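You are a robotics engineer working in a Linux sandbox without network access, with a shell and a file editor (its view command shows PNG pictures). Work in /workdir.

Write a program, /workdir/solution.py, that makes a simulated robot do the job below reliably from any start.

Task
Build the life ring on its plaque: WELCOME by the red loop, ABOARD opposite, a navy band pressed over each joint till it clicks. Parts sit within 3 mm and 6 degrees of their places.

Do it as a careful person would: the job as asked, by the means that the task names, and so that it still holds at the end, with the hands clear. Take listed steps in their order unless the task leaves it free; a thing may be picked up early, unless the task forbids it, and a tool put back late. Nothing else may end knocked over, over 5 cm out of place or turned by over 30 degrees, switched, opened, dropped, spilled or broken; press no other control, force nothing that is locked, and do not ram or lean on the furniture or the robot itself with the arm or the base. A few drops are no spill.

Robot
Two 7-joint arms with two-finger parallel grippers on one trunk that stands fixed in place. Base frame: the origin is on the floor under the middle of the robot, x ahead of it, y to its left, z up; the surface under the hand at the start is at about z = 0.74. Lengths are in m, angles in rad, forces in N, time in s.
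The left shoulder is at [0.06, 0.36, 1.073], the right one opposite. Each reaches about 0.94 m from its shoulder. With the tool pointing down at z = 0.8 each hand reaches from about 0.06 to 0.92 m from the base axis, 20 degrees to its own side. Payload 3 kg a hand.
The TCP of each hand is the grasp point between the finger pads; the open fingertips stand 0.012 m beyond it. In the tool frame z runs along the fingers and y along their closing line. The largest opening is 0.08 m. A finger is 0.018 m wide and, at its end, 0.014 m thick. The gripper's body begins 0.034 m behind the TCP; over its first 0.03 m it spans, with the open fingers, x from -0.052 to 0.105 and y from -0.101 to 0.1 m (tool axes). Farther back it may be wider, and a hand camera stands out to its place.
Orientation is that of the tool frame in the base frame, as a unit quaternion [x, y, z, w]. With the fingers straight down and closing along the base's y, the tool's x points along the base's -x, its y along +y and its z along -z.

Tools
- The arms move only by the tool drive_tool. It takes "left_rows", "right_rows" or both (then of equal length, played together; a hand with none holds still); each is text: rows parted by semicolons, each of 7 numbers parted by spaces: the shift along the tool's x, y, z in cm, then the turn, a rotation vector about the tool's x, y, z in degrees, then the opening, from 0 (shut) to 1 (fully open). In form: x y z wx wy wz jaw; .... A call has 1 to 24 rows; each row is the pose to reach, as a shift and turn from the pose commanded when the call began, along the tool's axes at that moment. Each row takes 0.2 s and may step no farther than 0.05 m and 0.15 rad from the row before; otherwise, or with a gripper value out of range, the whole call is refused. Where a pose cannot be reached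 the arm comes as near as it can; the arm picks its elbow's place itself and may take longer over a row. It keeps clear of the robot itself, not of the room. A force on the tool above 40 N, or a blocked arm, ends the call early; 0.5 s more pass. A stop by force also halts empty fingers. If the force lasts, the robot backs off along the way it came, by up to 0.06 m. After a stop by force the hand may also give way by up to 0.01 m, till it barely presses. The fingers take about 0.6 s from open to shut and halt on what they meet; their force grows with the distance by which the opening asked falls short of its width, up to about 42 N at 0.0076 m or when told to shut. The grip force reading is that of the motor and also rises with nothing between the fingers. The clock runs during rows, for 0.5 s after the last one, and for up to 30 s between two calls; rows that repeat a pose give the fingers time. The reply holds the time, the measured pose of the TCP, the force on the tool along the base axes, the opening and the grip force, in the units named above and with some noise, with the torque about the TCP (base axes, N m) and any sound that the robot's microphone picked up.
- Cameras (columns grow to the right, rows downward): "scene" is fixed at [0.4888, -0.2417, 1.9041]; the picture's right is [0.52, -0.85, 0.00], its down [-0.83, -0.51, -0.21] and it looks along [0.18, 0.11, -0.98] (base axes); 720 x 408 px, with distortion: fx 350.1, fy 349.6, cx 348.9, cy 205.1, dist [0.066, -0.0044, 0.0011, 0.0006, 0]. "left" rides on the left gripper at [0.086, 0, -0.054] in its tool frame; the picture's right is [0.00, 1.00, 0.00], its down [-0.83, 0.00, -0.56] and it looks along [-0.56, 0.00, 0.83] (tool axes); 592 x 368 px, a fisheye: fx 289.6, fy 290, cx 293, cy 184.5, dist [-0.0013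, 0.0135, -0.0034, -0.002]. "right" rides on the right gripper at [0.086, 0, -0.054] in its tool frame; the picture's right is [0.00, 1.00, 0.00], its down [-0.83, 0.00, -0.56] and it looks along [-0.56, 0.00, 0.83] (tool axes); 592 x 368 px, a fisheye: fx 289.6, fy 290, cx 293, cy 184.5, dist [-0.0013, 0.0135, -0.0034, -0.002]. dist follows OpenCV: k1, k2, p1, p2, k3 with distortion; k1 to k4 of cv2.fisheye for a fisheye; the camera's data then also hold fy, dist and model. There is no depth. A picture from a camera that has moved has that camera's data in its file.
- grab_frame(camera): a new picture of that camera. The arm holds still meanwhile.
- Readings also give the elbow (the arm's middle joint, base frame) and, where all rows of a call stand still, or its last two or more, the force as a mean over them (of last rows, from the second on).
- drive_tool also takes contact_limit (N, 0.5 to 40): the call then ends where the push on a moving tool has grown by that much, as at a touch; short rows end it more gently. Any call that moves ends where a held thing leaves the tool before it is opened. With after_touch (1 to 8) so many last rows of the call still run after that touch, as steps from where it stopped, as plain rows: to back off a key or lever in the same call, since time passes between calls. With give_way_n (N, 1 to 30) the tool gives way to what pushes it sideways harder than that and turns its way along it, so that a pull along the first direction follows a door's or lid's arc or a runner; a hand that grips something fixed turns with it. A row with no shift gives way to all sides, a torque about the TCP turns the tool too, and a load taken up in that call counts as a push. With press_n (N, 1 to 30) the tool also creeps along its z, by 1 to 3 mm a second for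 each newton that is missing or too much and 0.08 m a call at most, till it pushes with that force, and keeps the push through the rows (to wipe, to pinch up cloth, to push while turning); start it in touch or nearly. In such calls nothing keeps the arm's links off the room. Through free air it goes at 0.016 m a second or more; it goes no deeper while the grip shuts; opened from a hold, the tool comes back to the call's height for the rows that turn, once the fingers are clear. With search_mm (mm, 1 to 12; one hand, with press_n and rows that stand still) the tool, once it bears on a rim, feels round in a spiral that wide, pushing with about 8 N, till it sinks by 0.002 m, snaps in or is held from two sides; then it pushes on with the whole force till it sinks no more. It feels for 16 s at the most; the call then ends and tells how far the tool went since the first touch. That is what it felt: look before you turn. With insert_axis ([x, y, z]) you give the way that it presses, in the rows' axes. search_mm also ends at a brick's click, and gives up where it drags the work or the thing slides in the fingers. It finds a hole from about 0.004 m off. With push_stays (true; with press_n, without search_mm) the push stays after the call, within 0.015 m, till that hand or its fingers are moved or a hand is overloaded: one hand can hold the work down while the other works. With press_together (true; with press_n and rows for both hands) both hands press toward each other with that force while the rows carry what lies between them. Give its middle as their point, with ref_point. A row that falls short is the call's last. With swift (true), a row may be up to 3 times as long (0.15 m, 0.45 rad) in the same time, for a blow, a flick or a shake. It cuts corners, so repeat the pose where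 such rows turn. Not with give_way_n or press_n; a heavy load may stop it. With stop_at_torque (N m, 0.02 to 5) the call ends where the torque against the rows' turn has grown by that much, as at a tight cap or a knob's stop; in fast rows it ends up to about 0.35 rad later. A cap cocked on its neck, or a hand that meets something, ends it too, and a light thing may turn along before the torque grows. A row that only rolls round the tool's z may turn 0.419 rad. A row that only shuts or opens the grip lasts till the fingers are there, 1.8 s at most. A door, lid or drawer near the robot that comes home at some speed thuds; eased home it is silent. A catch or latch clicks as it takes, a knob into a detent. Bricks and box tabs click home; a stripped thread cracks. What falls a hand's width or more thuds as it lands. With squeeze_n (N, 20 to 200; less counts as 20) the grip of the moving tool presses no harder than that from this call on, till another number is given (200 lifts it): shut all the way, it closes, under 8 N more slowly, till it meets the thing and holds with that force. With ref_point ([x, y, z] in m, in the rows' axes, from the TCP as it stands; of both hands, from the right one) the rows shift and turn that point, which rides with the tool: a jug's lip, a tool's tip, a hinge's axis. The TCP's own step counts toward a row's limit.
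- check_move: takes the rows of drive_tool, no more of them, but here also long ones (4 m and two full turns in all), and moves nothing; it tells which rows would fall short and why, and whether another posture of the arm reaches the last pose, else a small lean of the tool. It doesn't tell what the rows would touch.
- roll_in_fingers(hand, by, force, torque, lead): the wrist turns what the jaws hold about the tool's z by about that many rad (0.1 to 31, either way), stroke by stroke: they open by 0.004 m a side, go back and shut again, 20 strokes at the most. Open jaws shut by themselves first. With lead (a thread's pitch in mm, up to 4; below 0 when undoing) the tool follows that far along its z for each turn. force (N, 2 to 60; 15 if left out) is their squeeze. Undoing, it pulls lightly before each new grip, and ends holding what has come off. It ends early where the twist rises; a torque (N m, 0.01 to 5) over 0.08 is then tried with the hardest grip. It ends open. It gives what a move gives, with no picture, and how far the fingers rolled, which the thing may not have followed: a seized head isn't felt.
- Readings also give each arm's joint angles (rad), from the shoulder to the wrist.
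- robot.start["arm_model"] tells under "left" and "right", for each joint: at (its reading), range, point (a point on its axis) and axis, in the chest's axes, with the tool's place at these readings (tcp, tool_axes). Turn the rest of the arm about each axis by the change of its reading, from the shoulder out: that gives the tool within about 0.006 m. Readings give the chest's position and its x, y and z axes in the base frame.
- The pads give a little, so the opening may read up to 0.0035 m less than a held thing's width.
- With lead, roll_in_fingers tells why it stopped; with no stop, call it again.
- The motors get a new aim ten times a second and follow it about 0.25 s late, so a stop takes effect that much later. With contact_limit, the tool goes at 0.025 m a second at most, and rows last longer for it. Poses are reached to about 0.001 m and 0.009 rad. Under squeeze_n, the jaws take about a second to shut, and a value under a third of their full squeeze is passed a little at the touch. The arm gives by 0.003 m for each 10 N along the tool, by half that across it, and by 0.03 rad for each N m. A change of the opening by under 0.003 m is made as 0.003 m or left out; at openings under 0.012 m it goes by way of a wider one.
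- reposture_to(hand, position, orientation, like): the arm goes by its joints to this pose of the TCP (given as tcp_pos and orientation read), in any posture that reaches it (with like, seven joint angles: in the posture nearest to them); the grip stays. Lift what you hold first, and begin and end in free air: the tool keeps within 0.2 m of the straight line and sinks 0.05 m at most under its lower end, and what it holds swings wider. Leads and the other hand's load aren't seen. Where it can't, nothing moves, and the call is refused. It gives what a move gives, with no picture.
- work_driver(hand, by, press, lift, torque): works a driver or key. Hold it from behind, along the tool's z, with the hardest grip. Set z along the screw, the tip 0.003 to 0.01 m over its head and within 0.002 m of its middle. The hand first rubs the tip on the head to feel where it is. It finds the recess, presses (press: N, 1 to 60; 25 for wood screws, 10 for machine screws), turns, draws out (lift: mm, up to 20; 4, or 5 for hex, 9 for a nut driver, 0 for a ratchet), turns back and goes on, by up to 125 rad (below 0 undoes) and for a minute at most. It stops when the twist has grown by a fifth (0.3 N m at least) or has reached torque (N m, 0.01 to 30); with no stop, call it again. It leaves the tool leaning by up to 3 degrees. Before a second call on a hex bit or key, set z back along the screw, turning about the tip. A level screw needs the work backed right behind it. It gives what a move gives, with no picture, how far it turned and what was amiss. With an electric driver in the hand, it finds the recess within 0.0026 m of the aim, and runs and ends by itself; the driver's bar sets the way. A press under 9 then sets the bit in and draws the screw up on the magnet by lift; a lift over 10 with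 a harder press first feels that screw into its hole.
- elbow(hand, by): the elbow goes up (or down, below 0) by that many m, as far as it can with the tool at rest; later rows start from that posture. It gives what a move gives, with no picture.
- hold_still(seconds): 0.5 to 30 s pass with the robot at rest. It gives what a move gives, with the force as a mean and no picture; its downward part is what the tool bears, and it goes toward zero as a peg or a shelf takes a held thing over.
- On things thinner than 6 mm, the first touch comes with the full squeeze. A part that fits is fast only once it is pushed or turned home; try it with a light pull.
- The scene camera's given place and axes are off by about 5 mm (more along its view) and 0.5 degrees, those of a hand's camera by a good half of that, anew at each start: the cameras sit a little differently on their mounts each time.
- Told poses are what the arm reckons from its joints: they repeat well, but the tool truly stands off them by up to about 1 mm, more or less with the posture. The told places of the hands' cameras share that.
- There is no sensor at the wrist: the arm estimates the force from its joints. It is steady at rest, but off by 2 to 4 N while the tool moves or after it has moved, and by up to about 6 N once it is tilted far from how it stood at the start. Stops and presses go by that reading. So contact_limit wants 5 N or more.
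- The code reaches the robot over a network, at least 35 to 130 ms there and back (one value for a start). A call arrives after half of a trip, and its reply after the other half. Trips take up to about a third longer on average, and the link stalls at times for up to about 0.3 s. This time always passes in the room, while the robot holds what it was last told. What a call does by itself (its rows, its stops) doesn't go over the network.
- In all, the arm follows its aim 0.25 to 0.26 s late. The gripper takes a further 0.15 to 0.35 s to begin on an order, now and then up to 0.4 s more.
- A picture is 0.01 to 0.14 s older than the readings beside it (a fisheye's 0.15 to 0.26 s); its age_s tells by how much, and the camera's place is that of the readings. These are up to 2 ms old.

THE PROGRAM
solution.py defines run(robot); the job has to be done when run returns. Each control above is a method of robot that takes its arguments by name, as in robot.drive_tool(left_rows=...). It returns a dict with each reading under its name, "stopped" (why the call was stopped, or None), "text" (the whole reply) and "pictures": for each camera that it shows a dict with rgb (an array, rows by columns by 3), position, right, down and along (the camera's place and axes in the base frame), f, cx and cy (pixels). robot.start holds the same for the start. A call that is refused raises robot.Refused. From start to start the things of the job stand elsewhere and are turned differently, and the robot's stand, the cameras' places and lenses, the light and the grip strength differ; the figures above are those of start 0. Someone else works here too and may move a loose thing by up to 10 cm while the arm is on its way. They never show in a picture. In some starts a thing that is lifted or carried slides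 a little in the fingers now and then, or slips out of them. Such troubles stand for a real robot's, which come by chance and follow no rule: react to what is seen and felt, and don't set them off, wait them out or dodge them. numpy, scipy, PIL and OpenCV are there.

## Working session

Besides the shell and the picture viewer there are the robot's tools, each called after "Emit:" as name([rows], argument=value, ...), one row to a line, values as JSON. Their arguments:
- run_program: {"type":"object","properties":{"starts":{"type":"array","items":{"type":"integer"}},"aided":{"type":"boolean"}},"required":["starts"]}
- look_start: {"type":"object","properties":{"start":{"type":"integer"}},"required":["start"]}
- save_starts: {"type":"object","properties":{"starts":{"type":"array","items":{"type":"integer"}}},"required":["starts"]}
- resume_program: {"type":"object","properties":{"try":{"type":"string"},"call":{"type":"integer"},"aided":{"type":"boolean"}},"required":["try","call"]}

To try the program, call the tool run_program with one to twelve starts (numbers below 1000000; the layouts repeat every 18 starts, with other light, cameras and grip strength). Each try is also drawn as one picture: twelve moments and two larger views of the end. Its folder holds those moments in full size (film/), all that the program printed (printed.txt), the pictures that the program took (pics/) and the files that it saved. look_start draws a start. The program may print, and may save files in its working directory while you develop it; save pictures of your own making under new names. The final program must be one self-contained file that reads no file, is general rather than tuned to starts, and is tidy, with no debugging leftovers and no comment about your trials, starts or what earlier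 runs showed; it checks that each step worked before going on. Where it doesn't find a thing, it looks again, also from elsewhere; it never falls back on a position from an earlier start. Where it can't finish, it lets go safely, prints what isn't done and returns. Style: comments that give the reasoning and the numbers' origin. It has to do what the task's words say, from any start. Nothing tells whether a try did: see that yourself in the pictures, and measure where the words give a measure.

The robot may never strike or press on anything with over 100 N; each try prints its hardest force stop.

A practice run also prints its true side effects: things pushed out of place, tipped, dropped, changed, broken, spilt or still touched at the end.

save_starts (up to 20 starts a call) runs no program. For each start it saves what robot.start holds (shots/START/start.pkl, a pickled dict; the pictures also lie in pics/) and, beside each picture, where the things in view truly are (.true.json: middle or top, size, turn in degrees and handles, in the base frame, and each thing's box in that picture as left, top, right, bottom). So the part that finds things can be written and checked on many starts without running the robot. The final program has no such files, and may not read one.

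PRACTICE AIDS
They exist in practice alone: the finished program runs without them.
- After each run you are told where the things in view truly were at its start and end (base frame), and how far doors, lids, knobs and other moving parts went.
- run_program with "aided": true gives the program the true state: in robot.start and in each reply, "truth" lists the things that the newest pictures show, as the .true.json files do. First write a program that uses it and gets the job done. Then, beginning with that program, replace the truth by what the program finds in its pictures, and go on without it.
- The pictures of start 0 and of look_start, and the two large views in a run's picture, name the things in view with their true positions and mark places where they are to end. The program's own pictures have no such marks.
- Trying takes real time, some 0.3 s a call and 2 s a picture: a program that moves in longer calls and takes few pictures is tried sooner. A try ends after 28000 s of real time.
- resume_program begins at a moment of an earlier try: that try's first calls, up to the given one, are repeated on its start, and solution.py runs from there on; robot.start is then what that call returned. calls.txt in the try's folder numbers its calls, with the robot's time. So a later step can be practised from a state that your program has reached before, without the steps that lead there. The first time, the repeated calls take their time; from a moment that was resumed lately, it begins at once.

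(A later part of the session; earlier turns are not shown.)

```bash
cd /workdir && cat dev/p5_arm.py dev/p6_plan.py
```

```text
# --------------------------------------------------------------------------------------
# Arms
# --------------------------------------------------------------------------------------

FULL_OPENING = 0.08
EASY_REACH = 0.76       # from the shoulder, fingers down on the table; 0.79 m at full stretch


class Setback(Exception):
    """A step did not work; the job looks again and goes on from what it finds."""


class Kinematics:
    """The arm's model from robot.start, worked for many postures at once."""

    def __init__(self, model, chest):
        self.rest = np.array(model["at"])
        self.points = apply(chest, np.array(model["point"]))
        self.axes = unit(np.array(model["axis"]) @ chest[:3, :3].T)
        axes = Rotation.from_matrix(np.array(model["tool_axes"]).T)
        self.tool = chest @ frame(model["tcp"], axes.as_rotvec())
        self.shoulder = self.points[0]
        self.outward = np.sign(self.shoulder[1])
        # Near a joint's end the arm swings its elbow far out, so plans stay 0.2 rad inside
        # (0.3 at the last joint, which takes up the corrections).
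        # By its links' offsets the elbow is straight at 0.47 rad; it stays bent too.
        self.limits = np.array(model["range"]) + (0.2, -0.2)
        self.limits[6] += (0.1, -0.1)
        self.limits[3, 0] = 0.47 + 0.25
        # Balls of 6 cm radius cover the links: (joint that moves it last, its middle).
        points, axes = self.points, self.axes
        forearm = axes[4] * np.sign(axes[4] @ (points[4] - points[3]))
        inner_side = axes[5] * np.sign(axes[5, 1]) * -self.outward
        self.balls = [(2, points[3] - 0.06 * axes[3]), (2, points[3] + 0.06 * axes[3]),
                      (3, points[4] - 0.28 * forearm), (4, points[4] - 0.2 * forearm),
                      (4, points[4]), (4, points[4] + 0.075 * inner_side),
                      *((6, apply(self.tool, np.array([0, 0, z]))) for z in (-0.16, -0.225))]

    def links(self, joints):
        """How each link is displaced from the model's posture: (7, postures, 4, 4)."""
        moved, links = np.eye(4), []
        for point, axis, change in zip(self.points, self.axes, (joints - self.rest).T):
            own = np.tile(np.eye(4), (len(joints), 1, 1))
            own[:, :3, :3] = Rotation.from_rotvec(change[:, None] * axis).as_matrix()
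            own[:, :3, 3] = point - own[:, :3, :3] @ point
            moved = moved @ own
            links.append(moved)
        return np.array(links)

    def bodies(self, joints):
        """The tool's pose and the balls' middles for each posture."""
        links = self.links(np.atleast_2d(joints))
        balls = [links[joint, :, :3] @ np.append(point, 1) for joint, point in self.balls]
        return links[6] @ self.tool, np.stack(balls, axis=1)

    def solve(self, tools, swivel):
        """Elbow-up postures for these tool poses, with joint 3 held at swivel (below 0 the
        elbow leans inward), and which of them are in reach."""
        tools = np.array(tools)
        wrists = tools[:, :3, 3] - 0.2 * tools[:, :3, 2] - self.shoulder
        heading = np.arctan2(wrists[:, 1], wrists[:, 0])
        yaw = np.arctan2(-tools[:, 0, 1], tools[:, 1, 1])
        joints = np.tile([0, 0.6, swivel, 1.8, 0, 0.8, 0], (len(tools), 1))
        joints[:, 0] = -self.outward * heading - swivel
        joints[:, 6] = self.outward * (yaw - heading)
        free = [0, 1, 3, 4, 5, 6]
        for _ in range(16):
            links = self.links(joints)
            now = links[6] @ self.tool
            twist = Rotation.from_matrix(tools[:, :3, :3] @ now[:, :3, :3].transpose(0, 2, 1))
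            error = np.c_[tools[:, :3, 3] - now[:, :3, 3], 0.3 * twist.as_rotvec()]
            if abs(error).max() < 1e-5:
                break
            axes = np.einsum("jnab,jb->nja", links[free][..., :3, :3], self.axes[free])
            points = np.einsum("jnab,jb->nja", links[free][..., :3, :],
                               np.insert(self.points[free], 3, 1, axis=1))
            slopes = np.concatenate([np.cross(axes, now[:, None, :3, 3] - points), 0.3 * axes], 2)
            step = np.linalg.solve(slopes @ slopes.transpose(0, 2, 1) + 1e-5 * np.eye(6),
                                   slopes @ error[..., None])[..., 0]
            joints[:, free] += step / np.maximum(abs(step).max(axis=1, keepdims=True) / 0.4, 1)
        middle = self.limits[6].mean()
        joints[:, 6] = middle + wrap(joints[:, 6] - middle)
        inside = np.all((joints > self.limits[:, 0]) & (joints < self.limits[:, 1]), axis=1)
        return joints, inside & (norm(error, axis=1) < 3e-4)


class Arm:
    def __init__(self, robot, side, readings):
        self.robot, self.side, self.readings = robot, side, readings
        axes = Rotation.from_matrix(np.array(readings["chest axes"]).T)
        chest = frame(readings["chest position"], axes.as_rotvec())
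        self.model = Kinematics(readings["arm_model"][side], chest)
        self.camera = None          # its told place in the tool frame
        self.mount = np.eye(4)      # and how it truly stands off that
        self.calibrated = False
        self.jaw = self.width       # the opening that rows ask for
        self.load = None            # the part held, with its pose in the tool frame
        self.clicked = False

    @property
    def pose(self):
        axes = Rotation.from_quat(self.readings[self.side + "_orientation"])
        return frame(self.readings[self.side + "_tcp_pos"], axes.as_rotvec())

    @property
    def joints(self):
        return np.array(self.readings[self.side + "_joint angles"])

    @property
    def width(self):
        return self.readings[self.side + "_width"]

    @property
    def holding(self):
        return self.jaw == 0 and self.width > 0.018      # nothing is held by less than 25 mm

    @property
    def force(self):
        return np.array(self.readings[self.side + "_contact_force"])

    def call(self, control, **arguments):
        """Runs a control and tells whether it ran to its end."""
        try:
            reply = getattr(self.robot, control)(**arguments)
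        except self.robot.Refused as refusal:
            raise Setback(f"{control} was refused: {refusal}") from None
        self.readings.update(reply)
        if self.side + "_mean force" in reply:
            self.readings[self.side + "_contact_force"] = reply[self.side + "_mean force"]
        self.clicked |= any(sound in str(reply.get("heard")) for sound in ("snap", "click"))
        return not reply["stopped"]

    def drive(self, poses, **options):
        """Rows count from the pose last commanded, but are worked out from the measured one:
        so each call also takes out what the last one missed, and a push is kept up."""
        start = inv(self.pose)
        rows = [np.r_[offset_of(start @ pose) * np.repeat([100, 1 / DEG], 3),
                      min(self.jaw / FULL_OPENING, 1)] for pose in poses]
        text = "; ".join(" ".join(f"{number:.4f}" for number in row) for row in rows)
        return self.call("drive_tool", **{self.side + "_rows": text}, **options)

    def slide(self, goal, speed=0.08, **options):
        """A short straight move. Two rows at rest end it, since pictures are 0.26 s old."""
        start = self.pose
        change = offset_of(inv(start) @ goal)
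        count = int(max(norm(change[:3]) / (0.2 * speed), norm(change[3:]) / 0.08)) + 1
        shares = [*np.linspace(0, 1, min(count, 22) + 1)[1:], 1, 1]
        return self.drive([start @ frame(s * change[:3], s * change[3:]) for s in shares], **options)

    def rise(self, height, **options):
        return self.slide(shift(z=height) @ self.pose, **options)

    def push(self, force, **options):
        """Pushes straight down for 2 s, then eases off: the arm gives 0.5 mm a newton."""
        self.drive([self.pose] * 10, press_n=force, insert_axis=(-self.pose[2, :3]).tolist(), **options)
        self.rise(max(self.force[2], 0) * 0.5 * MM)

    def set_jaw(self, opening):
        if opening != self.jaw:
            self.jaw = opening
            self.drive([self.pose] * 3)

    def swing_to(self, tool, joints):
        quaternion = Rotation.from_matrix(tool[:3, :3]).as_quat()
        return self.call("reposture_to", hand=self.side, position=tool[:3, 3].tolist(),
                         orientation=quaternion.tolist(), like=joints.tolist())

    def wait(self, seconds=0.5):
        self.call("hold_still", seconds=seconds)

    def look(self):
        return View(self, self.robot.grab_frame(camera=self.side)["pictures"][self.side])


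# --------------------------------------------------------------------------------------
# Planning
# --------------------------------------------------------------------------------------

Slot = collections.namedtuple("Slot", "name shape degrees")
Grasp = collections.namedtuple("Grasp", "cost pose shut opening true")

# The order is the leaflet's; the angles count from the red loop.
SLOTS = [Slot("WELCOME quarter", QUARTER, 0), Slot("ABOARD quarter", QUARTER, 180),
         *(Slot("plain quarter", QUARTER, degrees) for degrees in (90, 270)),
         *(Slot("band", BAND, degrees) for degrees in (45, 135, 225, 315))]

PINCH_DEPTH = 9 * MM        # the pads pinch 3 mm short of their ends, 12 mm past the TCP
PINCH_HEIGHT = 10 * MM      # the parts' sides are upright for their lowest 11 mm only
HOVER = 0.07                # from this far back the camera has the part in mid picture
CARRY = 0.045               # a part's foot over the plaque's face: 13 mm over a seated band
MARGIN = 2.5 * MM           # what the hand keeps from things; they are measured to 1 mm


def make_grasp(base, width, pitch=0, roll=0, offset=0, cost=0.0):
    """pose: the open hand in the thing's frame; shut: the same once the jaws have centred
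    the thing; true: good for fitting. A pitch over 0 raises the camera, so it costs less."""
    pitched = base @ turn(y=pitch * DEG)
    cost += max(pitch / 15, -pitch / 9) + abs(roll) / 5 + abs(offset) / 5
    return Grasp(cost, pitched @ turn(x=roll * DEG) @ shift(0, offset * MM, -PINCH_DEPTH),
                 pitched @ shift(z=-PINCH_DEPTH),
                 min(width + (16 + abs(roll) / 2 + 2 * abs(offset)) * MM, FULL_OPENING), cost < 2)


def crosswise(height):
    return [tool_at((0, 0, height), yaw * DEG) for yaw in (-90, 90)]


@functools.cache
def grasps_of(shape):
    """Ways to take a part, best first. The odd ones serve far away, by the wall (an offset
    lets the shutting jaw draw the part off it) and for a band that has tipped over."""
    grasps = []
    for higher, flip in itertools.product((0, 3), (0, 1)):
        base, cost = crosswise(PINCH_HEIGHT + higher * MM)[flip], 0.4 * higher
        if shape is QUARTER:
            options = itertools.product((0, -8, 8, -18, 18, -28, 28, -37, 37), range(-24, 49, 12),
                                        range(-20, 21, 10), (0, -13, 13))
            grasps += [make_grasp(shift(-RING_RADIUS) @ along_ring(angle) @ base, shape.width,
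                                  *rest, cost + abs(angle) / 10) for angle, *rest in options]
        else:
            options = itertools.product((0, -8, 8), range(-170, 181, 10), (0, -12, 12))
            grasps += [make_grasp(shift(y=aside * MM) @ base, shape.width, pitch, roll, 0,
                                  cost + abs(aside) / 4) for aside, pitch, roll in options]
            crown = tool_at((0, 0, (24 + higher) * MM), flip * np.pi)
            grasps += [make_grasp(crown, 26 * MM, pitch, cost=cost + 2) for pitch in range(-20, 41, 10)]
    return sorted(grasps, key=lambda grasp: grasp.cost)


def hand_corners(opening):
    return np.concatenate([corners(box) for box in hand_boxes(opening)])


def ways_down(shape, hand, may_lie):
    """How a part can be set on level ground with the hand in this pose to it: pairs of its
    pose when let go and at rest. A band rights itself from up to 34 degrees; 15 are used."""
    tips, slants = (0,), (0,)
    if shape is BAND:
        tips, slants = (0, -90, 90) if may_lie else (0,), (0, -8, 8, -15, 15)
    ways = []
    for tip in tips:
        for slant in slants:
            poses = [turn(x=angle * DEG) for angle in (tip + slant, tip)]
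            poses = [shift(z=-apply(pose, shape.cloud)[:, 2].min()) @ pose for pose in poses]
            if apply(poses[0] @ hand, hand_corners(FULL_OPENING)[16:])[:, 2].min() > 6 * MM:
                ways.append(poses)
                break
    return ways


class Room:
    """What is known to stand where, and which moves keep clear of it."""

    def __init__(self, arms):
        self.arms = arms
        self.table = 0.74       # as stated; measured once the plaque has been found
        self.wall, self.leaflet, self.near_corner = shift(y=9), shift(x=9), None      # not yet seen
        self.boards, self.plaque, self.loose, self.filled = [], None, [], []

    @property
    def open_slots(self):
        return [slot for slot in SLOTS if slot not in self.filled]

    @property
    def seated(self):
        return [Thing(slot.name, slot.shape, self.seats(slot)[0]) for slot in self.filled]

    def seats(self, slot, plaque=None):
        """Where a part has to end; a band fits either way round."""
        seat = (self.plaque.pose if plaque is None else plaque) @ along_ring(slot.degrees)
        return [seat, seat @ turn(z=np.pi)] if slot.shape is BAND else [seat]

    def parts(self, but=None):
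        return [part for part in self.loose + self.seated if part is not but]

    def on_table(self, points, margin):
        """Whether points lie that far within the table's edges and not behind the leaflet."""
        points = np.insert(points[..., :2], 2, self.table, axis=-1)
        by_leaflet = apply(inv(self.leaflet), points)
        return (np.all(points[..., :2] > self.near_corner + margin, axis=-1)
                & (apply(inv(self.wall), points)[..., 1] < -margin)
                & ((by_leaflet[..., 0] < 0.01) | (abs(by_leaflet[..., 1]) > LEAFLET_WIDTH / 2)))

    def cloud(self, but=None, plaque=True):
        """Points on all that stands on the table. The leaflet and the boards are found
        to about 0.01 m only, and are made that much larger."""
        half = LEAFLET_WIDTH / 2 + 0.01
        sheet = np.mgrid[0:1, -half:half:56j, 0:LEAFLET_HEIGHT:38j].reshape(3, -1).T
        x, y = BOARD_DEPTH / 2 + 0.005, BOARD_WIDTH / 2 + 0.005
        board = np.mgrid[-x:x:30j, -y:y:38j, 0:1].reshape(3, -1).T + UP * BOARD_THICKNESS
        things = [part for part in self.loose if part is not but]
        if plaque and self.plaque:
            things += [self.plaque, *self.seated]
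        return np.concatenate([apply(self.leaflet @ shift(-0.01) @ turn(y=LEAFLET_LEAN), sheet),
                               *(apply(pose, board) for pose in self.boards),
                               *(thing.cloud for thing in things)])

    def clearance(self, tools, opening, cloud, load=None):
        """The least gap between the hand (with its load) and the room, at each of these poses."""
        boxes, points, gaps = hand_boxes(opening), hand_corners(opening), []
        if load:
            points = np.r_[points, load.cloud]
        for tool in tools:
            outline = apply(tool, points)
            least = min(outline[:, 2].min() - self.table, -apply(inv(self.wall), outline)[:, 1].max())
            near = np.all((cloud > outline.min(axis=0) - 0.03) & (cloud < outline.max(axis=0) + 0.03), 1)
            if near.any():
                local = apply(inv(tool), cloud[near])
                outside = np.maximum(boxes[..., 0] - local[:, None], local[:, None] - boxes[..., 1])
                least = min(least, norm(np.maximum(outside, 0), axis=2).min())
                if load:
                    least = min(least, cKDTree(load.cloud).query(local)[0].min())
            gaps.append(least)
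        return np.array(gaps)

    def links_clear(self, arm, joints, slack=0.0):
        """Whether the arm's links keep off the wall and the leaflet in these postures."""
        _, balls = arm.model.bodies(joints)
        clear = apply(inv(self.wall), balls)[..., 1] < -0.065 + slack
        sheet = apply(inv(self.leaflet @ turn(y=LEAFLET_LEAN) @ shift(z=LEAFLET_HEIGHT / 2)), balls)
        outside = np.maximum(abs(sheet) - (0, LEAFLET_WIDTH / 2, LEAFLET_HEIGHT / 2), 0)
        return np.all(clear & (norm(outside, axis=2) > 0.08 - slack), axis=1)

    def postures(self, arm, groups):
        """For each group of poses that are to be driven between: the joints at its first pose,
        with the elbow leaning so that all of them are in reach (NaN if they are not)."""
        groups = np.array(groups)
        result = np.full((len(groups), 7), np.nan)
        for swivel in (-0.1, -0.35, -0.6, 0.15):
            wanting = np.flatnonzero(np.isnan(result[:, 0]))
            if len(wanting):
                joints, good = arm.model.solve(groups[wanting].reshape(-1, 4, 4), swivel)
                good = (good & self.links_clear(arm, joints)).reshape(len(wanting), -1).all(axis=1)
                joints = joints.reshape(len(wanting), -1, 7)
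                good &= np.ptp(joints, axis=1).max(axis=1) < 0.9      # no flip on the way
                result[wanting[good]] = joints[good, 0]
        return result

    def route(self, arm, goal, joints):
        """Stops (pose, joints) between which the arm can swing by its joints to the goal.
        Detours draw both ends toward a free place in front of the shoulder."""
        hub = np.array([0.55, 0.2 * arm.model.outward, self.table + 0.15])
        cloud = self.cloud()

        def drawn_in(pose, share):
            return shift(*np.maximum(hub - pose[:3, 3], (-1, -1, 0)) * share) @ pose

        def free(first, last):
            count = int(abs(last - first).max() / 0.05) + 4
            way = np.linspace(first, last, count)
            gaps = self.clearance(arm.model.bodies(way)[0], arm.width, cloud, arm.load)
            # 12 mm on the way, for the model's error, or as much as the ends allow.
            needed = min(12 * MM, gaps[0] - 3 * MM, gaps[-1] - 3 * MM)
            return gaps.min() > needed and self.links_clear(arm, way[2:], slack=0.015).all()

        for shares in sorted(itertools.product((0, 0.25, 0.55, 1), repeat=2), key=sum):
            poses = [drawn_in(pose, share) for pose, share in zip((arm.pose, goal), shares) if share]
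            stops = [(pose, self.postures(arm, [[pose]])[0]) for pose in poses] + [(goal, joints)]
            way = [arm.joints] + [posture for _, posture in stops]
            if np.isfinite(way).all() and all(map(free, way, way[1:])):
                return stops
        raise Setback(f"the {arm.side} arm has no free way")

    def workable(self, arm, pose, grasps, cloud, then=shift(z=CARRY)):
        """Yields the grasps, in their order, with which the arm can take a thing in that
        pose and then shift it so, each with the joints for hovering over it."""
        grasps = [grasp for grasp in grasps if pose[2] @ grasp.pose[:, 2] < -np.cos(55 * DEG)]
        for batch in (grasps[i:i + 100] for i in range(0, len(grasps), 100)):
            tools = pose @ np.array([grasp.pose for grasp in batch])
            groups = np.stack([tools @ shift(z=-HOVER), tools @ shift(z=-0.02), tools, then @ tools], 1)
            for grasp, group, joints in zip(batch, groups, self.postures(arm, groups)):
                if np.isfinite(joints[0]) and all(self.clearance([tool], grasp.opening, cloud) > MARGIN
                                                  for tool in group[2::-1]):
                    yield grasp, joints

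    def seat_for(self, arm, slots, grasp, but=None):
        """The nearest of these slots that the arm can fill with this grasp:
        (slot, number of its seat), or None. The seat that twists the wrist least is taken."""
        cloud = self.cloud(but, plaque=False)
        for slot in sorted(slots, key=lambda s: norm(self.seats(s)[0][:3, 3] - arm.model.shoulder)):
            twists = {number: abs(joints[6] - arm.model.limits[6].mean())
                      for number, seat in enumerate(self.seats(slot))
                      for _, joints in self.workable(arm, seat, [grasp], cloud)}
            if twists:
                return slot, min(twists, key=twists.get)
        return None

    def direct_grasp(self, arm, part, slots):
        """The best grasp that serves both for taking the part and for fitting it, or None."""
        grasps = [grasp for grasp in grasps_of(part.shape) if grasp.true]
        return next((grasp for grasp, _ in self.workable(arm, part.pose, grasps, self.cloud())
                     if self.seat_for(arm, slots, grasp, part)), None)

    def fetching_grasp(self, arm, part):
        """The best grasp for taking the part and setting it down better, or None."""
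        grasps = self.workable(arm, part.pose, grasps_of(part.shape), self.cloud())
        return next((grasp for grasp, _ in grasps
                     if ways_down(part.shape, grasp.shut, part.pose[2, 2] < -0.5)), None)

    def resting_place(self, arm, slots):
        """Where to set the held part down so that it can be taken anew for fitting:
        (the hand's pose, joints above that, the part as it will rest)."""
        load, hand, cloud = arm.load, inv(arm.load.pose), self.cloud()
        around, side = cKDTree(cloud[:, :2]), arm.model.outward
        spots = [frame((x, y * side, self.table), (0, 0, yaw * DEG)) for x in (0.55, 0.5, 0.46, 0.42)
                 for y in (0.26, 0.33, 0.18, 0.1) for yaw in range(0, 360, 30)]
        makeshift = None
        for let_go, at_rest in ways_down(load.shape, hand, may_lie=True):
            clouds = [apply(spot @ at_rest, load.shape.cloud) for spot in spots]
            free = [spot for spot, points in zip(spots, clouds) if self.on_table(points, 0.04).all()
                    and around.query(points[:, :2])[0].min() > 0.035]      # room for a finger
            free.sort(key=lambda spot: np.dot((8, 1), gap(spot @ let_go @ hand, arm.pose)))
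            for spot in free:
                tool, part = spot @ let_go @ hand, load.at(spot @ at_rest)
                group = [shift(z=CARRY) @ tool, tool @ shift(z=-HOVER), shift(z=0.01) @ tool]
                joints = self.postures(arm, [group])[0]
                if np.isfinite(joints[0]) and self.clearance(group, FULL_OPENING, cloud).min() > MARGIN:
                    if not slots or at_rest[2, 2] < 0.5 or self.direct_grasp(arm, part, slots):
                        return tool, joints, part
                    makeshift = makeshift or (tool, joints, part)
        if not makeshift:
            raise Setback(f"there is no place to set the {load.name} down")
        return makeshift

    def plaque_can_slide(self, step):
        """Whether the plaque can slide by that much without coming nearer than 6 mm to anything."""
        around = cKDTree(self.cloud(plaque=False)[:, :2])
        points = self.plaque.cloud[norm(PLAQUE.cloud[:, :2], axis=1) > 0.12, :2]
        gaps = [around.query(points + share * step)[0].min() for share in np.linspace(0, 1, 8)]
        return min(gaps) >= min(6 * MM, gaps[0] - MM) and self.on_table(points + step, 0).all()

    def plaque_step(self):
        """The shortest slide of the plaque after which either hand can fill each open slot
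        from straight above, with its elbow well bent (it feels forces poorly when stretched)."""
        steps = sorted(0.02 * np.mgrid[-13:3, -7:8].reshape(2, -1).T, key=norm)
        cloud, most, best = self.cloud(plaque=False), -1, steps[0]
        for step in filter(self.plaque_can_slide, steps):
            served, reach = 0, EASY_REACH + (0 if step.any() else 0.01)      # no slide for a trifle
            for arm, slot in itertools.product(self.arms, self.open_slots):
                seat = self.seats(slot, shift(*step) @ self.plaque.pose)[0]
                if norm((seat[:3, 3] - arm.model.shoulder)[:2]) < reach:
                    grasps = grasps_of(slot.shape)[:2]
                    tools = [seat @ grasp.pose for grasp in grasps]
                    served += self.clearance(tools, grasps[0].opening, cloud).max() > 2 * MARGIN
            if served > most:
                most, best = served, step
            if served == 2 * len(self.open_slots):
                break
        return best

    def plaque_hold(self, step):
        """An arm and a grasp for sliding the plaque: on a seated quarter or across two free pegs."""
        covered = [slot.degrees for slot in self.filled if slot.shape is QUARTER]
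        holds = [(along_ring(degrees) @ base, QUARTER.width)
                 for degrees in covered if degrees for base in crosswise(PINCH_HEIGHT + 2 * MM)]
        for degrees, spread in zip(range(0, 360, 90), np.array(PEG_SPREAD) * DEG):
            width = 2 * (RING_RADIUS * np.sin(spread) + PEG_RADIUS)
            if degrees not in covered and width < FULL_OPENING - 3 * MARGIN:
                middle = (RING_RADIUS * np.cos(spread), 0, 7.5 * MM)
                holds += [(turn(z=degrees * DEG) @ tool_at(middle, yaw), width) for yaw in (0, np.pi)]
        grasps = [make_grasp(base, width, pitch) for pitch in (0, 10) for base, width in holds]
        start, options = self.plaque.pose, []
        for arm in self.arms:
            for grasp, _ in self.workable(arm, start, grasps, self.cloud(), shift(*step)):
                way = [shift(*share * step) @ start @ grasp.pose for share in (0, 0.25, 0.5, 0.75, 1)]
                if self.clearance(way, grasp.opening, self.cloud(plaque=False)).min() > MARGIN:
                    reach = max(norm(tool[:3, 3] - arm.model.shoulder) for tool in way)
                    options.append((grasp.cost + 10 * reach, arm, grasp))
        if not options:
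            raise Setback("the plaque offers no hold within reach")
        return min(options, key=lambda option: option[0])[1:]
```

```bash
cd /workdir && cat dev/p7_job.py dev/rec.py dev/build.sh
```

```text
# --------------------------------------------------------------------------------------
# The job
# --------------------------------------------------------------------------------------

TOUCH = 7           # N; the force estimate wanders by up to 4 N in motion
SEATING_FORCE = 10  # N; a quarter slides onto its pegs freely
CLICK_FORCE = 30    # N; push fits want up to 24 N, and the estimate may be 6 N off
FOUND = 0.6         # share of an outline on edges; true fits give 0.7 to 1, false ones up to 0.55
TOLERANCE = 3 * MM, 6 * DEG
MAX_SETBACKS = 7    # over any one part


class Job:
    def __init__(self, robot):
        readings = dict(robot.start)
        self.arms = [Arm(robot, side, readings) for side in ("left", "right")]
        self.room = Room(self.arms)
        self.drawn = np.zeros(2)        # how far the robot has slid the plaque
        self.surveys = 0

    # ---- moving ----

    def travel(self, arm, goal, joints=None):
        if joints is None:
            joints = self.room.postures(arm, [[goal]])[0]
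        for pose, posture in self.room.route(arm, goal, joints):
            if not arm.swing_to(pose, posture):
                raise Setback(f"the {arm.side} arm was stopped on its way")

    def park(self, arm):
        """Back and high, out of the other arm's way; from there the camera sees its half."""
        goal = tool_at((0.42, 0.33 * arm.model.outward, 1.03))
        if gap(arm.pose, goal)[0] > 0.01:
            self.travel(arm, goal)

    def make_way_for(self, arm):
        for other in self.arms:
            if other is not arm:
                self.park(other)

    @staticmethod
    def feel_to(arm, goal):
        """Slides until something is touched; tells whether the goal was reached. A first
        stop can come from the force estimate alone, so it is tried once more from there."""
        for _ in range(2):
            if arm.slide(goal, contact_limit=TOUCH) or gap(arm.pose, goal)[0] < 1.5 * MM:
                return True
        return False

    # ---- looking ----

    def look_at(self, arm, place, yaw=0.0, pitch=0.0, distance=0.11):
        """A picture with that place in its middle, from as near that as the arm can come."""
        self.make_way_for(arm)
        away = unit((place - arm.model.shoulder) * (1, 1, 0))
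        aim = tool_at(place, np.arctan2(away[1], away[0]) + yaw * arm.model.outward)
        poses = [shift(*back * (0.4 * UP - away)) @ aim @ turn(y=pitch) @ shift(z=-distance)
                 for back in np.arange(0, 0.25, 0.03)]
        gaps = self.room.clearance(poses, arm.width, self.room.cloud())
        for pose, joints, room in zip(poses, self.room.postures(arm, [[p] for p in poses]), gaps):
            if np.isfinite(joints[0]) and room > 0.025:
                self.travel(arm, pose, joints)
                arm.wait()
                return [arm.look()]
        return []

    def overlook(self):
        """Pictures of the whole table from the height at which the hands start. Each survey
        stands and turns a little differently, so that a finger never hides the same spot."""
        back, twist = 0.04 * (self.surveys % 3), 0.25 * (0, 1, -1, 2)[self.surveys % 4]
        self.surveys += 1
        views = []
        for arm in sorted(self.arms, key=lambda arm: -arm.pose[0, 3]):
            self.make_way_for(arm)
            side = arm.model.outward
            for x, y, yaw in ((0.60, 0.10, -0.3), (0.70, 0.24, 0.9), (0.70, 0.34, -0.4)):
                self.travel(arm, tool_at((x - back, y * side, 1.0), (yaw + twist) * side))
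                arm.wait()
                views.append(arm.look())
            self.park(arm)
            arm.wait()
            views.append(arm.look())
        return views

    def calibrate(self, arm):
        """Corrects the camera's mount: the plaque has to be in one place from all sides.
        Turns about the tool show the error across it, pitches the error along it."""
        plaque = self.room.plaque
        views = [view for yaw, pitch in ((1.3, 0), (0, 0.45), (-1.3, -0.25), (-2.8, 0))
                 for view in self.look_at(arm, plaque.place, yaw, pitch)]
        plaque, score = fit(plaque, views, self.room.seated, FLAT, (14, 12, 9, 6, 4, 3, 2), True)
        if score < FOUND:
            arm.mount = np.eye(4)
            raise Setback("the plaque is not where it was seen")
        arm.calibrated = True
        self.room.plaque, self.room.table = plaque, plaque.place[2] - PLAQUE_THICKNESS
        return views

    def survey(self):
        room, views = self.room, self.overlook()
        room.wall, room.leaflet = find_wall(views, room.table), find_leaflet(views, room.table)
        room.near_corner = find_table_edges(views, room.table)
        room.boards, room.loose = find_boards(views, room.table), []
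        plaque, score = find_plaque(views, room.table, room.filled)
        if score < FOUND:
            raise Setback("the plaque was not found")
        room.plaque = plaque
        for arm in self.arms:
            if not arm.calibrated:
                views += self.calibrate(arm)
        area = room.on_table(GRID, -0.03)
        for shape, find in ((QUARTER, find_quarters), (BAND, find_bands)):
            wanted = [slot.name for slot in room.open_slots if slot.shape is shape]
            found = find(views, room.table, area, room.seated) if wanted else []
            for part, score in sorted(found, key=lambda result: -result[1]):
                if score > FOUND and all(gap(part.pose, other.pose)[0] > 0.028
                                         for other in room.parts() if other.shape is shape):
                    part.name = read_quarter(part, views) if shape is QUARTER else part.name
                    if part.name in wanted:
                        wanted.remove(part.name)
                        room.loose.append(part)

    def sight(self, thing, views, doubt, hiding=()):
        """Measures a thing anew near where it was."""
        if not views:
            raise Setback(f"no camera can come near the {thing.name}")
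        others = [*self.room.parts(but=thing), *hiding]
        measured, score = refit(thing, views, others, doubt)
        if score < FOUND:
            raise Setback(f"the {thing.name} is not where it was seen")
        thing.pose = measured.pose

    @staticmethod
    def sight_load(arm, view, doubt=HELD):
        """Measures how the part sits in the fingers, and returns it in the base frame."""
        if not arm.holding:
            raise Setback(f"the {arm.load.name} has left the fingers")
        held, score = refit(arm.load.at(arm.pose @ arm.load.pose), [view], (), doubt)
        if score < FOUND:
            raise Setback(f"the {held.name} has shifted in the fingers")
        arm.load = held.at(inv(arm.pose) @ held.pose)
        return held

    def check_seats(self, slots, views):
        """Measures these parts against the plaque, and reopens the slot of any that is gone
        or out of tolerance. White on a glaring plaque may show too little outline to measure;
        then it stands that the part was felt to go down over its pegs."""
        room = self.room
        self.sight(room.plaque, views, FLAT)
        for slot in slots:
            seat = room.seats(slot)[0]
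            hiding = [part for part in room.parts()
                      if slot.shape is QUARTER and gap(part.pose, seat)[0] > 0.01]
            part, score = fit(Thing(slot.name, slot.shape, seat), views, hiding, SEATED, (7, 5, 3, 2))
            astray = np.any(np.greater(gap(part.pose, seat), TOLERANCE))
            if score < FOUND / 2 or (astray and score > FOUND):
                room.filled.remove(slot)
                raise Setback(f"the {slot.name} does not sit in its place")

    def inspect(self):
        """Checks all that has been fitted, from three sides."""
        place = self.room.plaque.place
        arm = min(self.arms, key=lambda arm: norm(arm.pose[:3, 3] - place))
        arm.set_jaw(FULL_OPENING)
        views = [view for yaw in (1.2, -0.5, -2.2) for view in self.look_at(arm, place, yaw, 0, 0.15)]
        self.check_seats(list(self.room.filled), views)

    # ---- handling ----

    def take_hold(self, arm, thing, grasp, then=shift(z=CARRY)):
        """Measures the thing from above and again from close by, then shuts the jaws on it.
        Returns False if those closer looks call for another grasp."""
        room = self.room

        def posture():
            return next(room.workable(arm, thing.pose, [grasp], room.cloud(), then), (None, None))[1]

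        self.make_way_for(arm)
        arm.set_jaw(grasp.opening)
        self.travel(arm, thing.pose @ grasp.pose @ shift(z=-HOVER), posture())
        arm.wait()
        views = [arm.look()]
        self.sight(thing, views, FLAT if thing is room.plaque else LOOSE)
        if thing.shape is QUARTER and read_quarter(thing, views) != thing.name:
            raise Setback(f"from close by, this is not the {thing.name}")
        if posture() is None:
            return False
        arrived = self.feel_to(arm, thing.pose @ grasp.pose @ shift(z=-HOVER / 2))
        self.sight(thing, [arm.look()], FLAT if thing is room.plaque else LOOSE)
        if not (arrived and self.feel_to(arm, thing.pose @ grasp.pose)):
            raise Setback(f"the hand met something on its way to the {thing.name}")
        arm.set_jaw(0)
        if not arm.holding:
            raise Setback(f"the fingers missed the {thing.name}")
        return True

    def lift(self, arm, part, grasp):
        self.room.loose.remove(part)
        arm.load = part.at(inv(grasp.shut))
        arm.rise(max(self.room.plaque.place[2] + CARRY - part.cloud[:, 2].min(), 0.03))
        self.sight_load(arm, arm.look(), HELD if grasp.true else LOOSE)

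    @staticmethod
    def let_go(arm):
        arm.set_jaw(min(arm.width + 0.014, FULL_OPENING))
        arm.load = None
        arm.slide(arm.pose @ shift(z=-HOVER))

    def set_down(self, arm, slots=()):
        tool, joints, part = self.room.resting_place(arm, slots)
        self.travel(arm, shift(z=CARRY) @ tool, joints)
        arm.slide(tool, contact_limit=TOUCH)
        self.let_go(arm)
        self.room.loose.append(part)

    def slide_plaque(self, step):
        plaque = self.room.plaque
        arm, grasp = self.room.plaque_hold(step)
        if not self.take_hold(arm, plaque, grasp, shift(*step)):
            raise Setback("there is no room for the fingers on the plaque")
        before = arm.pose
        arm.slide(shift(*step) @ before, speed=0.04)
        moved = (arm.pose - before)[:2, 3]
        plaque.pose, self.drawn = shift(*moved) @ plaque.pose, self.drawn + moved
        self.let_go(arm)
        self.sight(plaque, [arm.look()], FLAT)
        if norm(moved - step) > 0.005:
            raise Setback("the plaque did not come all the way")

    def lower_into(self, arm, slot, number):
        """Brings the held part down to its seat. Part and plaque are measured in the same
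        pictures, so that the errors of camera and arm cancel; the pegs allow 0.8 mm."""
        room = self.room

        def over_seat(height):
            return room.seats(slot)[number] @ shift(z=height) @ inv(arm.load.pose)

        def posture():
            way = [over_seat(CARRY), over_seat(0), over_seat(0) @ shift(z=-HOVER)]
            joints = room.postures(arm, [way])[0]
            if np.isnan(joints[0]) or room.clearance(way, arm.width, room.cloud(plaque=False)).min() < MM:
                raise Setback(f"the {slot.name} cannot be fitted as it sits in the fingers")
            return joints

        def measure():
            view = arm.look()
            self.sight(room.plaque, [view], FLAT, [self.sight_load(arm, view)])
            posture()

        self.travel(arm, over_seat(CARRY), posture())
        arm.wait()
        measure()
        arm.slide(over_seat(0.035))        # lined up while still over its neighbours
        for attempt in range(4):
            arm.slide(over_seat(PEG_HEIGHT + 5 * MM), contact_limit=TOUCH)
            measure()
            arm.slide(over_seat(PEG_HEIGHT + 3 * MM), contact_limit=TOUCH)
            if not arm.slide(over_seat(0), contact_limit=TOUCH) and attempt >= 2 and arm.holding:
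                arm.push(SEATING_FORCE, search_mm=3)        # sight alone has failed twice
            if arm.holding and arm.pose[2, 3] - over_seat(0)[2, 3] < PEG_HEIGHT / 3:
                return
        raise Setback(f"the {slot.name} does not go down into its place")

    def press_with_fingertips(self, arm, slot):
        """For a band that slid up between the pads: shut fingers push on its crown."""
        seat = self.room.seats(slot)[0]
        arm.set_jaw(0)
        arm.slide(tool_at(seat[:3, 3] + 0.06 * UP, yaw_of(arm.pose)))
        arm.rise(-0.018, contact_limit=TOUCH)        # tips 12 mm long, crown 32 mm high
        arm.push(CLICK_FORCE + 5)
        arm.rise(0.045)
        arm.set_jaw(FULL_OPENING)

    def fit_part(self, arm, slot, number):
        arm.clicked = False
        self.lower_into(arm, slot, number)
        arm.push(CLICK_FORCE if slot.shape is BAND else SEATING_FORCE)
        self.let_go(arm)
        if slot.shape is BAND and not arm.clicked:
            self.press_with_fingertips(arm, slot)
            if not arm.clicked:
                raise Setback("the band did not click")
        self.room.filled.append(slot)
        self.check_seats([slot], [arm.look()])

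    def next_part(self):
        """Takes a part that is due and fits it; or, where no one grasp serves for both, sets it
        down in front of the robot for the next round. What has fallen on the plaque goes first."""
        room, due = self.room, self.room.open_slots[0].name
        fallen = [part for part in room.loose
                  if norm((part.cloud - room.plaque.place)[:, :2], axis=1).min() < PLAQUE_RADIUS]
        parts = fallen or [part for part in room.loose if part.name == due]
        if not parts:
            raise Setback(f"no loose {due} was found")
        if not fallen and (step := room.plaque_step()).any():
            self.slide_plaque(step)
        slots = [slot for slot in room.open_slots if slot.name == due]
        pairs = sorted(itertools.product(self.arms, parts),
                       key=lambda pair: norm(pair[1].place - pair[0].model.shoulder))
        plans = itertools.chain(
            ((arm, part, room.direct_grasp(arm, part, slots)) for arm, part in pairs if part.name == due),
            ((arm, part, room.fetching_grasp(arm, part)) for arm, part in pairs))
        arm, part, grasp = next((plan for plan in plans if plan[2]), (None,) * 3)
        if not grasp:
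            raise Setback(f"the {parts[0].name} lies where no hand can take it")
        if self.take_hold(arm, part, grasp):
            self.lift(arm, part, grasp)
            slots = slots if part.name == due else []
            if grasp.true and (seat := room.seat_for(arm, slots, grasp)):
                self.fit_part(arm, *seat)
            else:
                self.set_down(arm, slots)

    # ---- the whole ----

    def fit_all(self, shape):
        for _ in range(24):      # four parts, each taken up a few times at most
            if all(slot.shape is not shape for slot in self.room.open_slots):
                return
            self.next_part()
        raise Setback("the parts keep being set down without being fitted")

    def build(self):
        """Does what is still to do, from whatever state things are in."""
        room = self.room
        self.free_hands()
        self.survey()
        self.fit_all(QUARTER)
        if len(room.filled) == 4:      # the bands lock the quarters, so these are checked first
            self.inspect()
        self.fit_all(BAND)
        way_back = next(filter(room.plaque_can_slide, np.outer((-1, -0.85, -0.7), self.drawn)), 0)
        if norm(way_back) > 0.02:
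            self.slide_plaque(way_back)
        self.inspect()

    def free_hands(self):
        for arm in self.arms:
            low = self.room.table + 0.085 - arm.pose[2, 3]      # under the height for carrying
            if arm.load and arm.holding:
                arm.rise(max(low, 0))
                self.set_down(arm)
            elif low > 0:
                self.let_go(arm)
            arm.load = None
            arm.set_jaw(FULL_OPENING)

    def stand_clear(self):
        """Ends with empty hands, parked. A part with no better place is put down where it is."""
        with contextlib.suppress(Setback):
            self.free_hands()
        for arm in sorted(self.arms, key=lambda arm: arm.pose[2, 3]):
            with contextlib.suppress(Setback):
                if arm.load:
                    arm.rise(self.room.table - arm.pose[2, 3], contact_limit=TOUCH)
                    self.let_go(arm)
                self.park(arm)


def run(robot):
    job, trouble = Job(robot), None
    setbacks = collections.Counter()      # by how many parts had been fitted
    while max(setbacks.values(), default=0) < MAX_SETBACKS:
        try:
            job.build()
            trouble = None
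            break
        except Setback as setback:
            trouble = str(setback)
            setbacks[len(job.room.filled)] += 1
            print(f"Looking again: {trouble}.")
    job.stand_clear()
    if trouble:
        missing = [f"{slot.name} at {slot.degrees} degrees" for slot in job.room.open_slots]
        print(f"Not done: {', '.join(missing) or 'putting the plaque back and the last check'}"
              f" ({trouble}).")
    else:
        print("The life ring is built: all four bands clicked and all parts were seen in place.")


# ---- dev recorder ----
import pickle as _pickle, builtins as _b
_tr=open('trace.txt','w')
def print(*a):
    t=' '.join(map(str,a)); _tr.write(t+'\n'); _tr.flush()
    if t[0] not in ' [': _b.print(t)
class _Rec:
    def __init__(s, robot):
        s._r=robot; s.start=robot.start; s.Refused=robot.Refused; s._f=open('log.pkl','wb'); s._put('start',{},robot.start); s.truth=robot.start.get('truth'); s.clock=0; s.n=0
    def _put(s,name,kw,rep):
        if isinstance(rep,dict):
            rep=dict(rep); rep['pictures']={c:{**p,'rgb':cv2.imencode('.png',p['rgb'])[1]} for c,p in rep.get('pictures',{}).items()}
        _pickle.dump((name,kw,rep),s._f); s._f.flush()
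    def __getattr__(s,name):
        def f(**kw):
            s.n+=1
            try: rep=getattr(s._r,name)(**kw)
            except s.Refused as e: s._put(name,kw,str(e)); print('  [refused]',name,e); raise
            s._put(name,kw,rep); s.clock=rep.get('clock',s.clock)
            if rep.get('pictures'): s.truth=rep.get('truth')
            ex={k:str(v)[:90] for k,v in rep.items() if k not in s.start and not any(w in k for w in ('allow','mean','so far','stopped','taken'))}
            if ex or rep['stopped']: print('  [%d %.0fs %s]'%(s.n,s.clock,name),(rep['stopped'] or '').replace('the force on the tool changed by as much as was asked','TOUCH').split('; the commanded')[0][:140],ex or '')
            return rep
        return f
_run=run
def run(robot):
    _run(_Rec(robot))
def _trace():
    import time
    P=lambda T:'%s %s'%(np.round(T[:3,3]*1000,1).tolist(),np.round(np.r_[np.arcsin(T[2,:2]),yaw_of(T)]/DEG,1).tolist())
    global refit
    rf=refit
    def refit(thing,views,others,doubt):
        t,s=rf(thing,views,others,doubt); d=offset_of(inv(thing.pose)@t.pose)*np.repeat([1000,1/DEG],3)
        print('    refit %s%s %.2f d=%s'%(thing.name[:7],'(held)' if doubt is HELD else '',s,np.round(d,1).tolist()), P(t.pose) if doubt is LOOSE else ''); return t,s
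    global fit
    ft=fit
    def fit(thing,views,others=(),doubt=LOOSE,*a,**k):
        t,s=ft(thing,views,others,doubt,*a,**k)
        if doubt is SEATED: g=gap(t.pose,thing.pose); print('    seat %s n%d %.2f %.1fmm %.1fdeg'%(thing.name[:7],len(views),s,g[0]/MM,g[1]/DEG))
        return t,s
    def wrapm(name,after=None):
        f=getattr(Job,name)
        def g(self,*a,**k):
            r=self.arms[0].robot
            if not after: print('[%d %.0fs] %s'%(r.n,r.clock,name),*[getattr(x,'side',None) or getattr(x,'name',None) or (np.round(x,3) if isinstance(x,np.ndarray) else 'cost %.1f'%x.cost if isinstance(x,Grasp) else '') for x in a],*[x.degrees for x in a if isinstance(x,Slot)])
            out=f(self,*a,**k)
            if after: print('[%d %.0fs] %s ->'%(r.n,r.clock,name),after(self,out,*a))
            return out
        setattr(Job,name,g)
    for n in ('take_hold','set_down','slide_plaque','fit_part'): wrapm(n)
    wrapm('calibrate',lambda s,o,a:'%s n%d mount %s plaque %s'%(a.side,len(o),np.round(offset_of(a.mount)*1000,1).tolist(),P(s.room.plaque.pose)))
    wrapm('survey',lambda s,o:'; '.join(t.name[:2]+P(t.pose) for t in s.room.loose))
_trace()
cd /workdir; cat dev/p[0-9]_*.py > solution.py; [ "$1" = final ] || cat dev/rec.py >> solution.py; python3 -m py_compile solution.py; wc -l solution.py
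```

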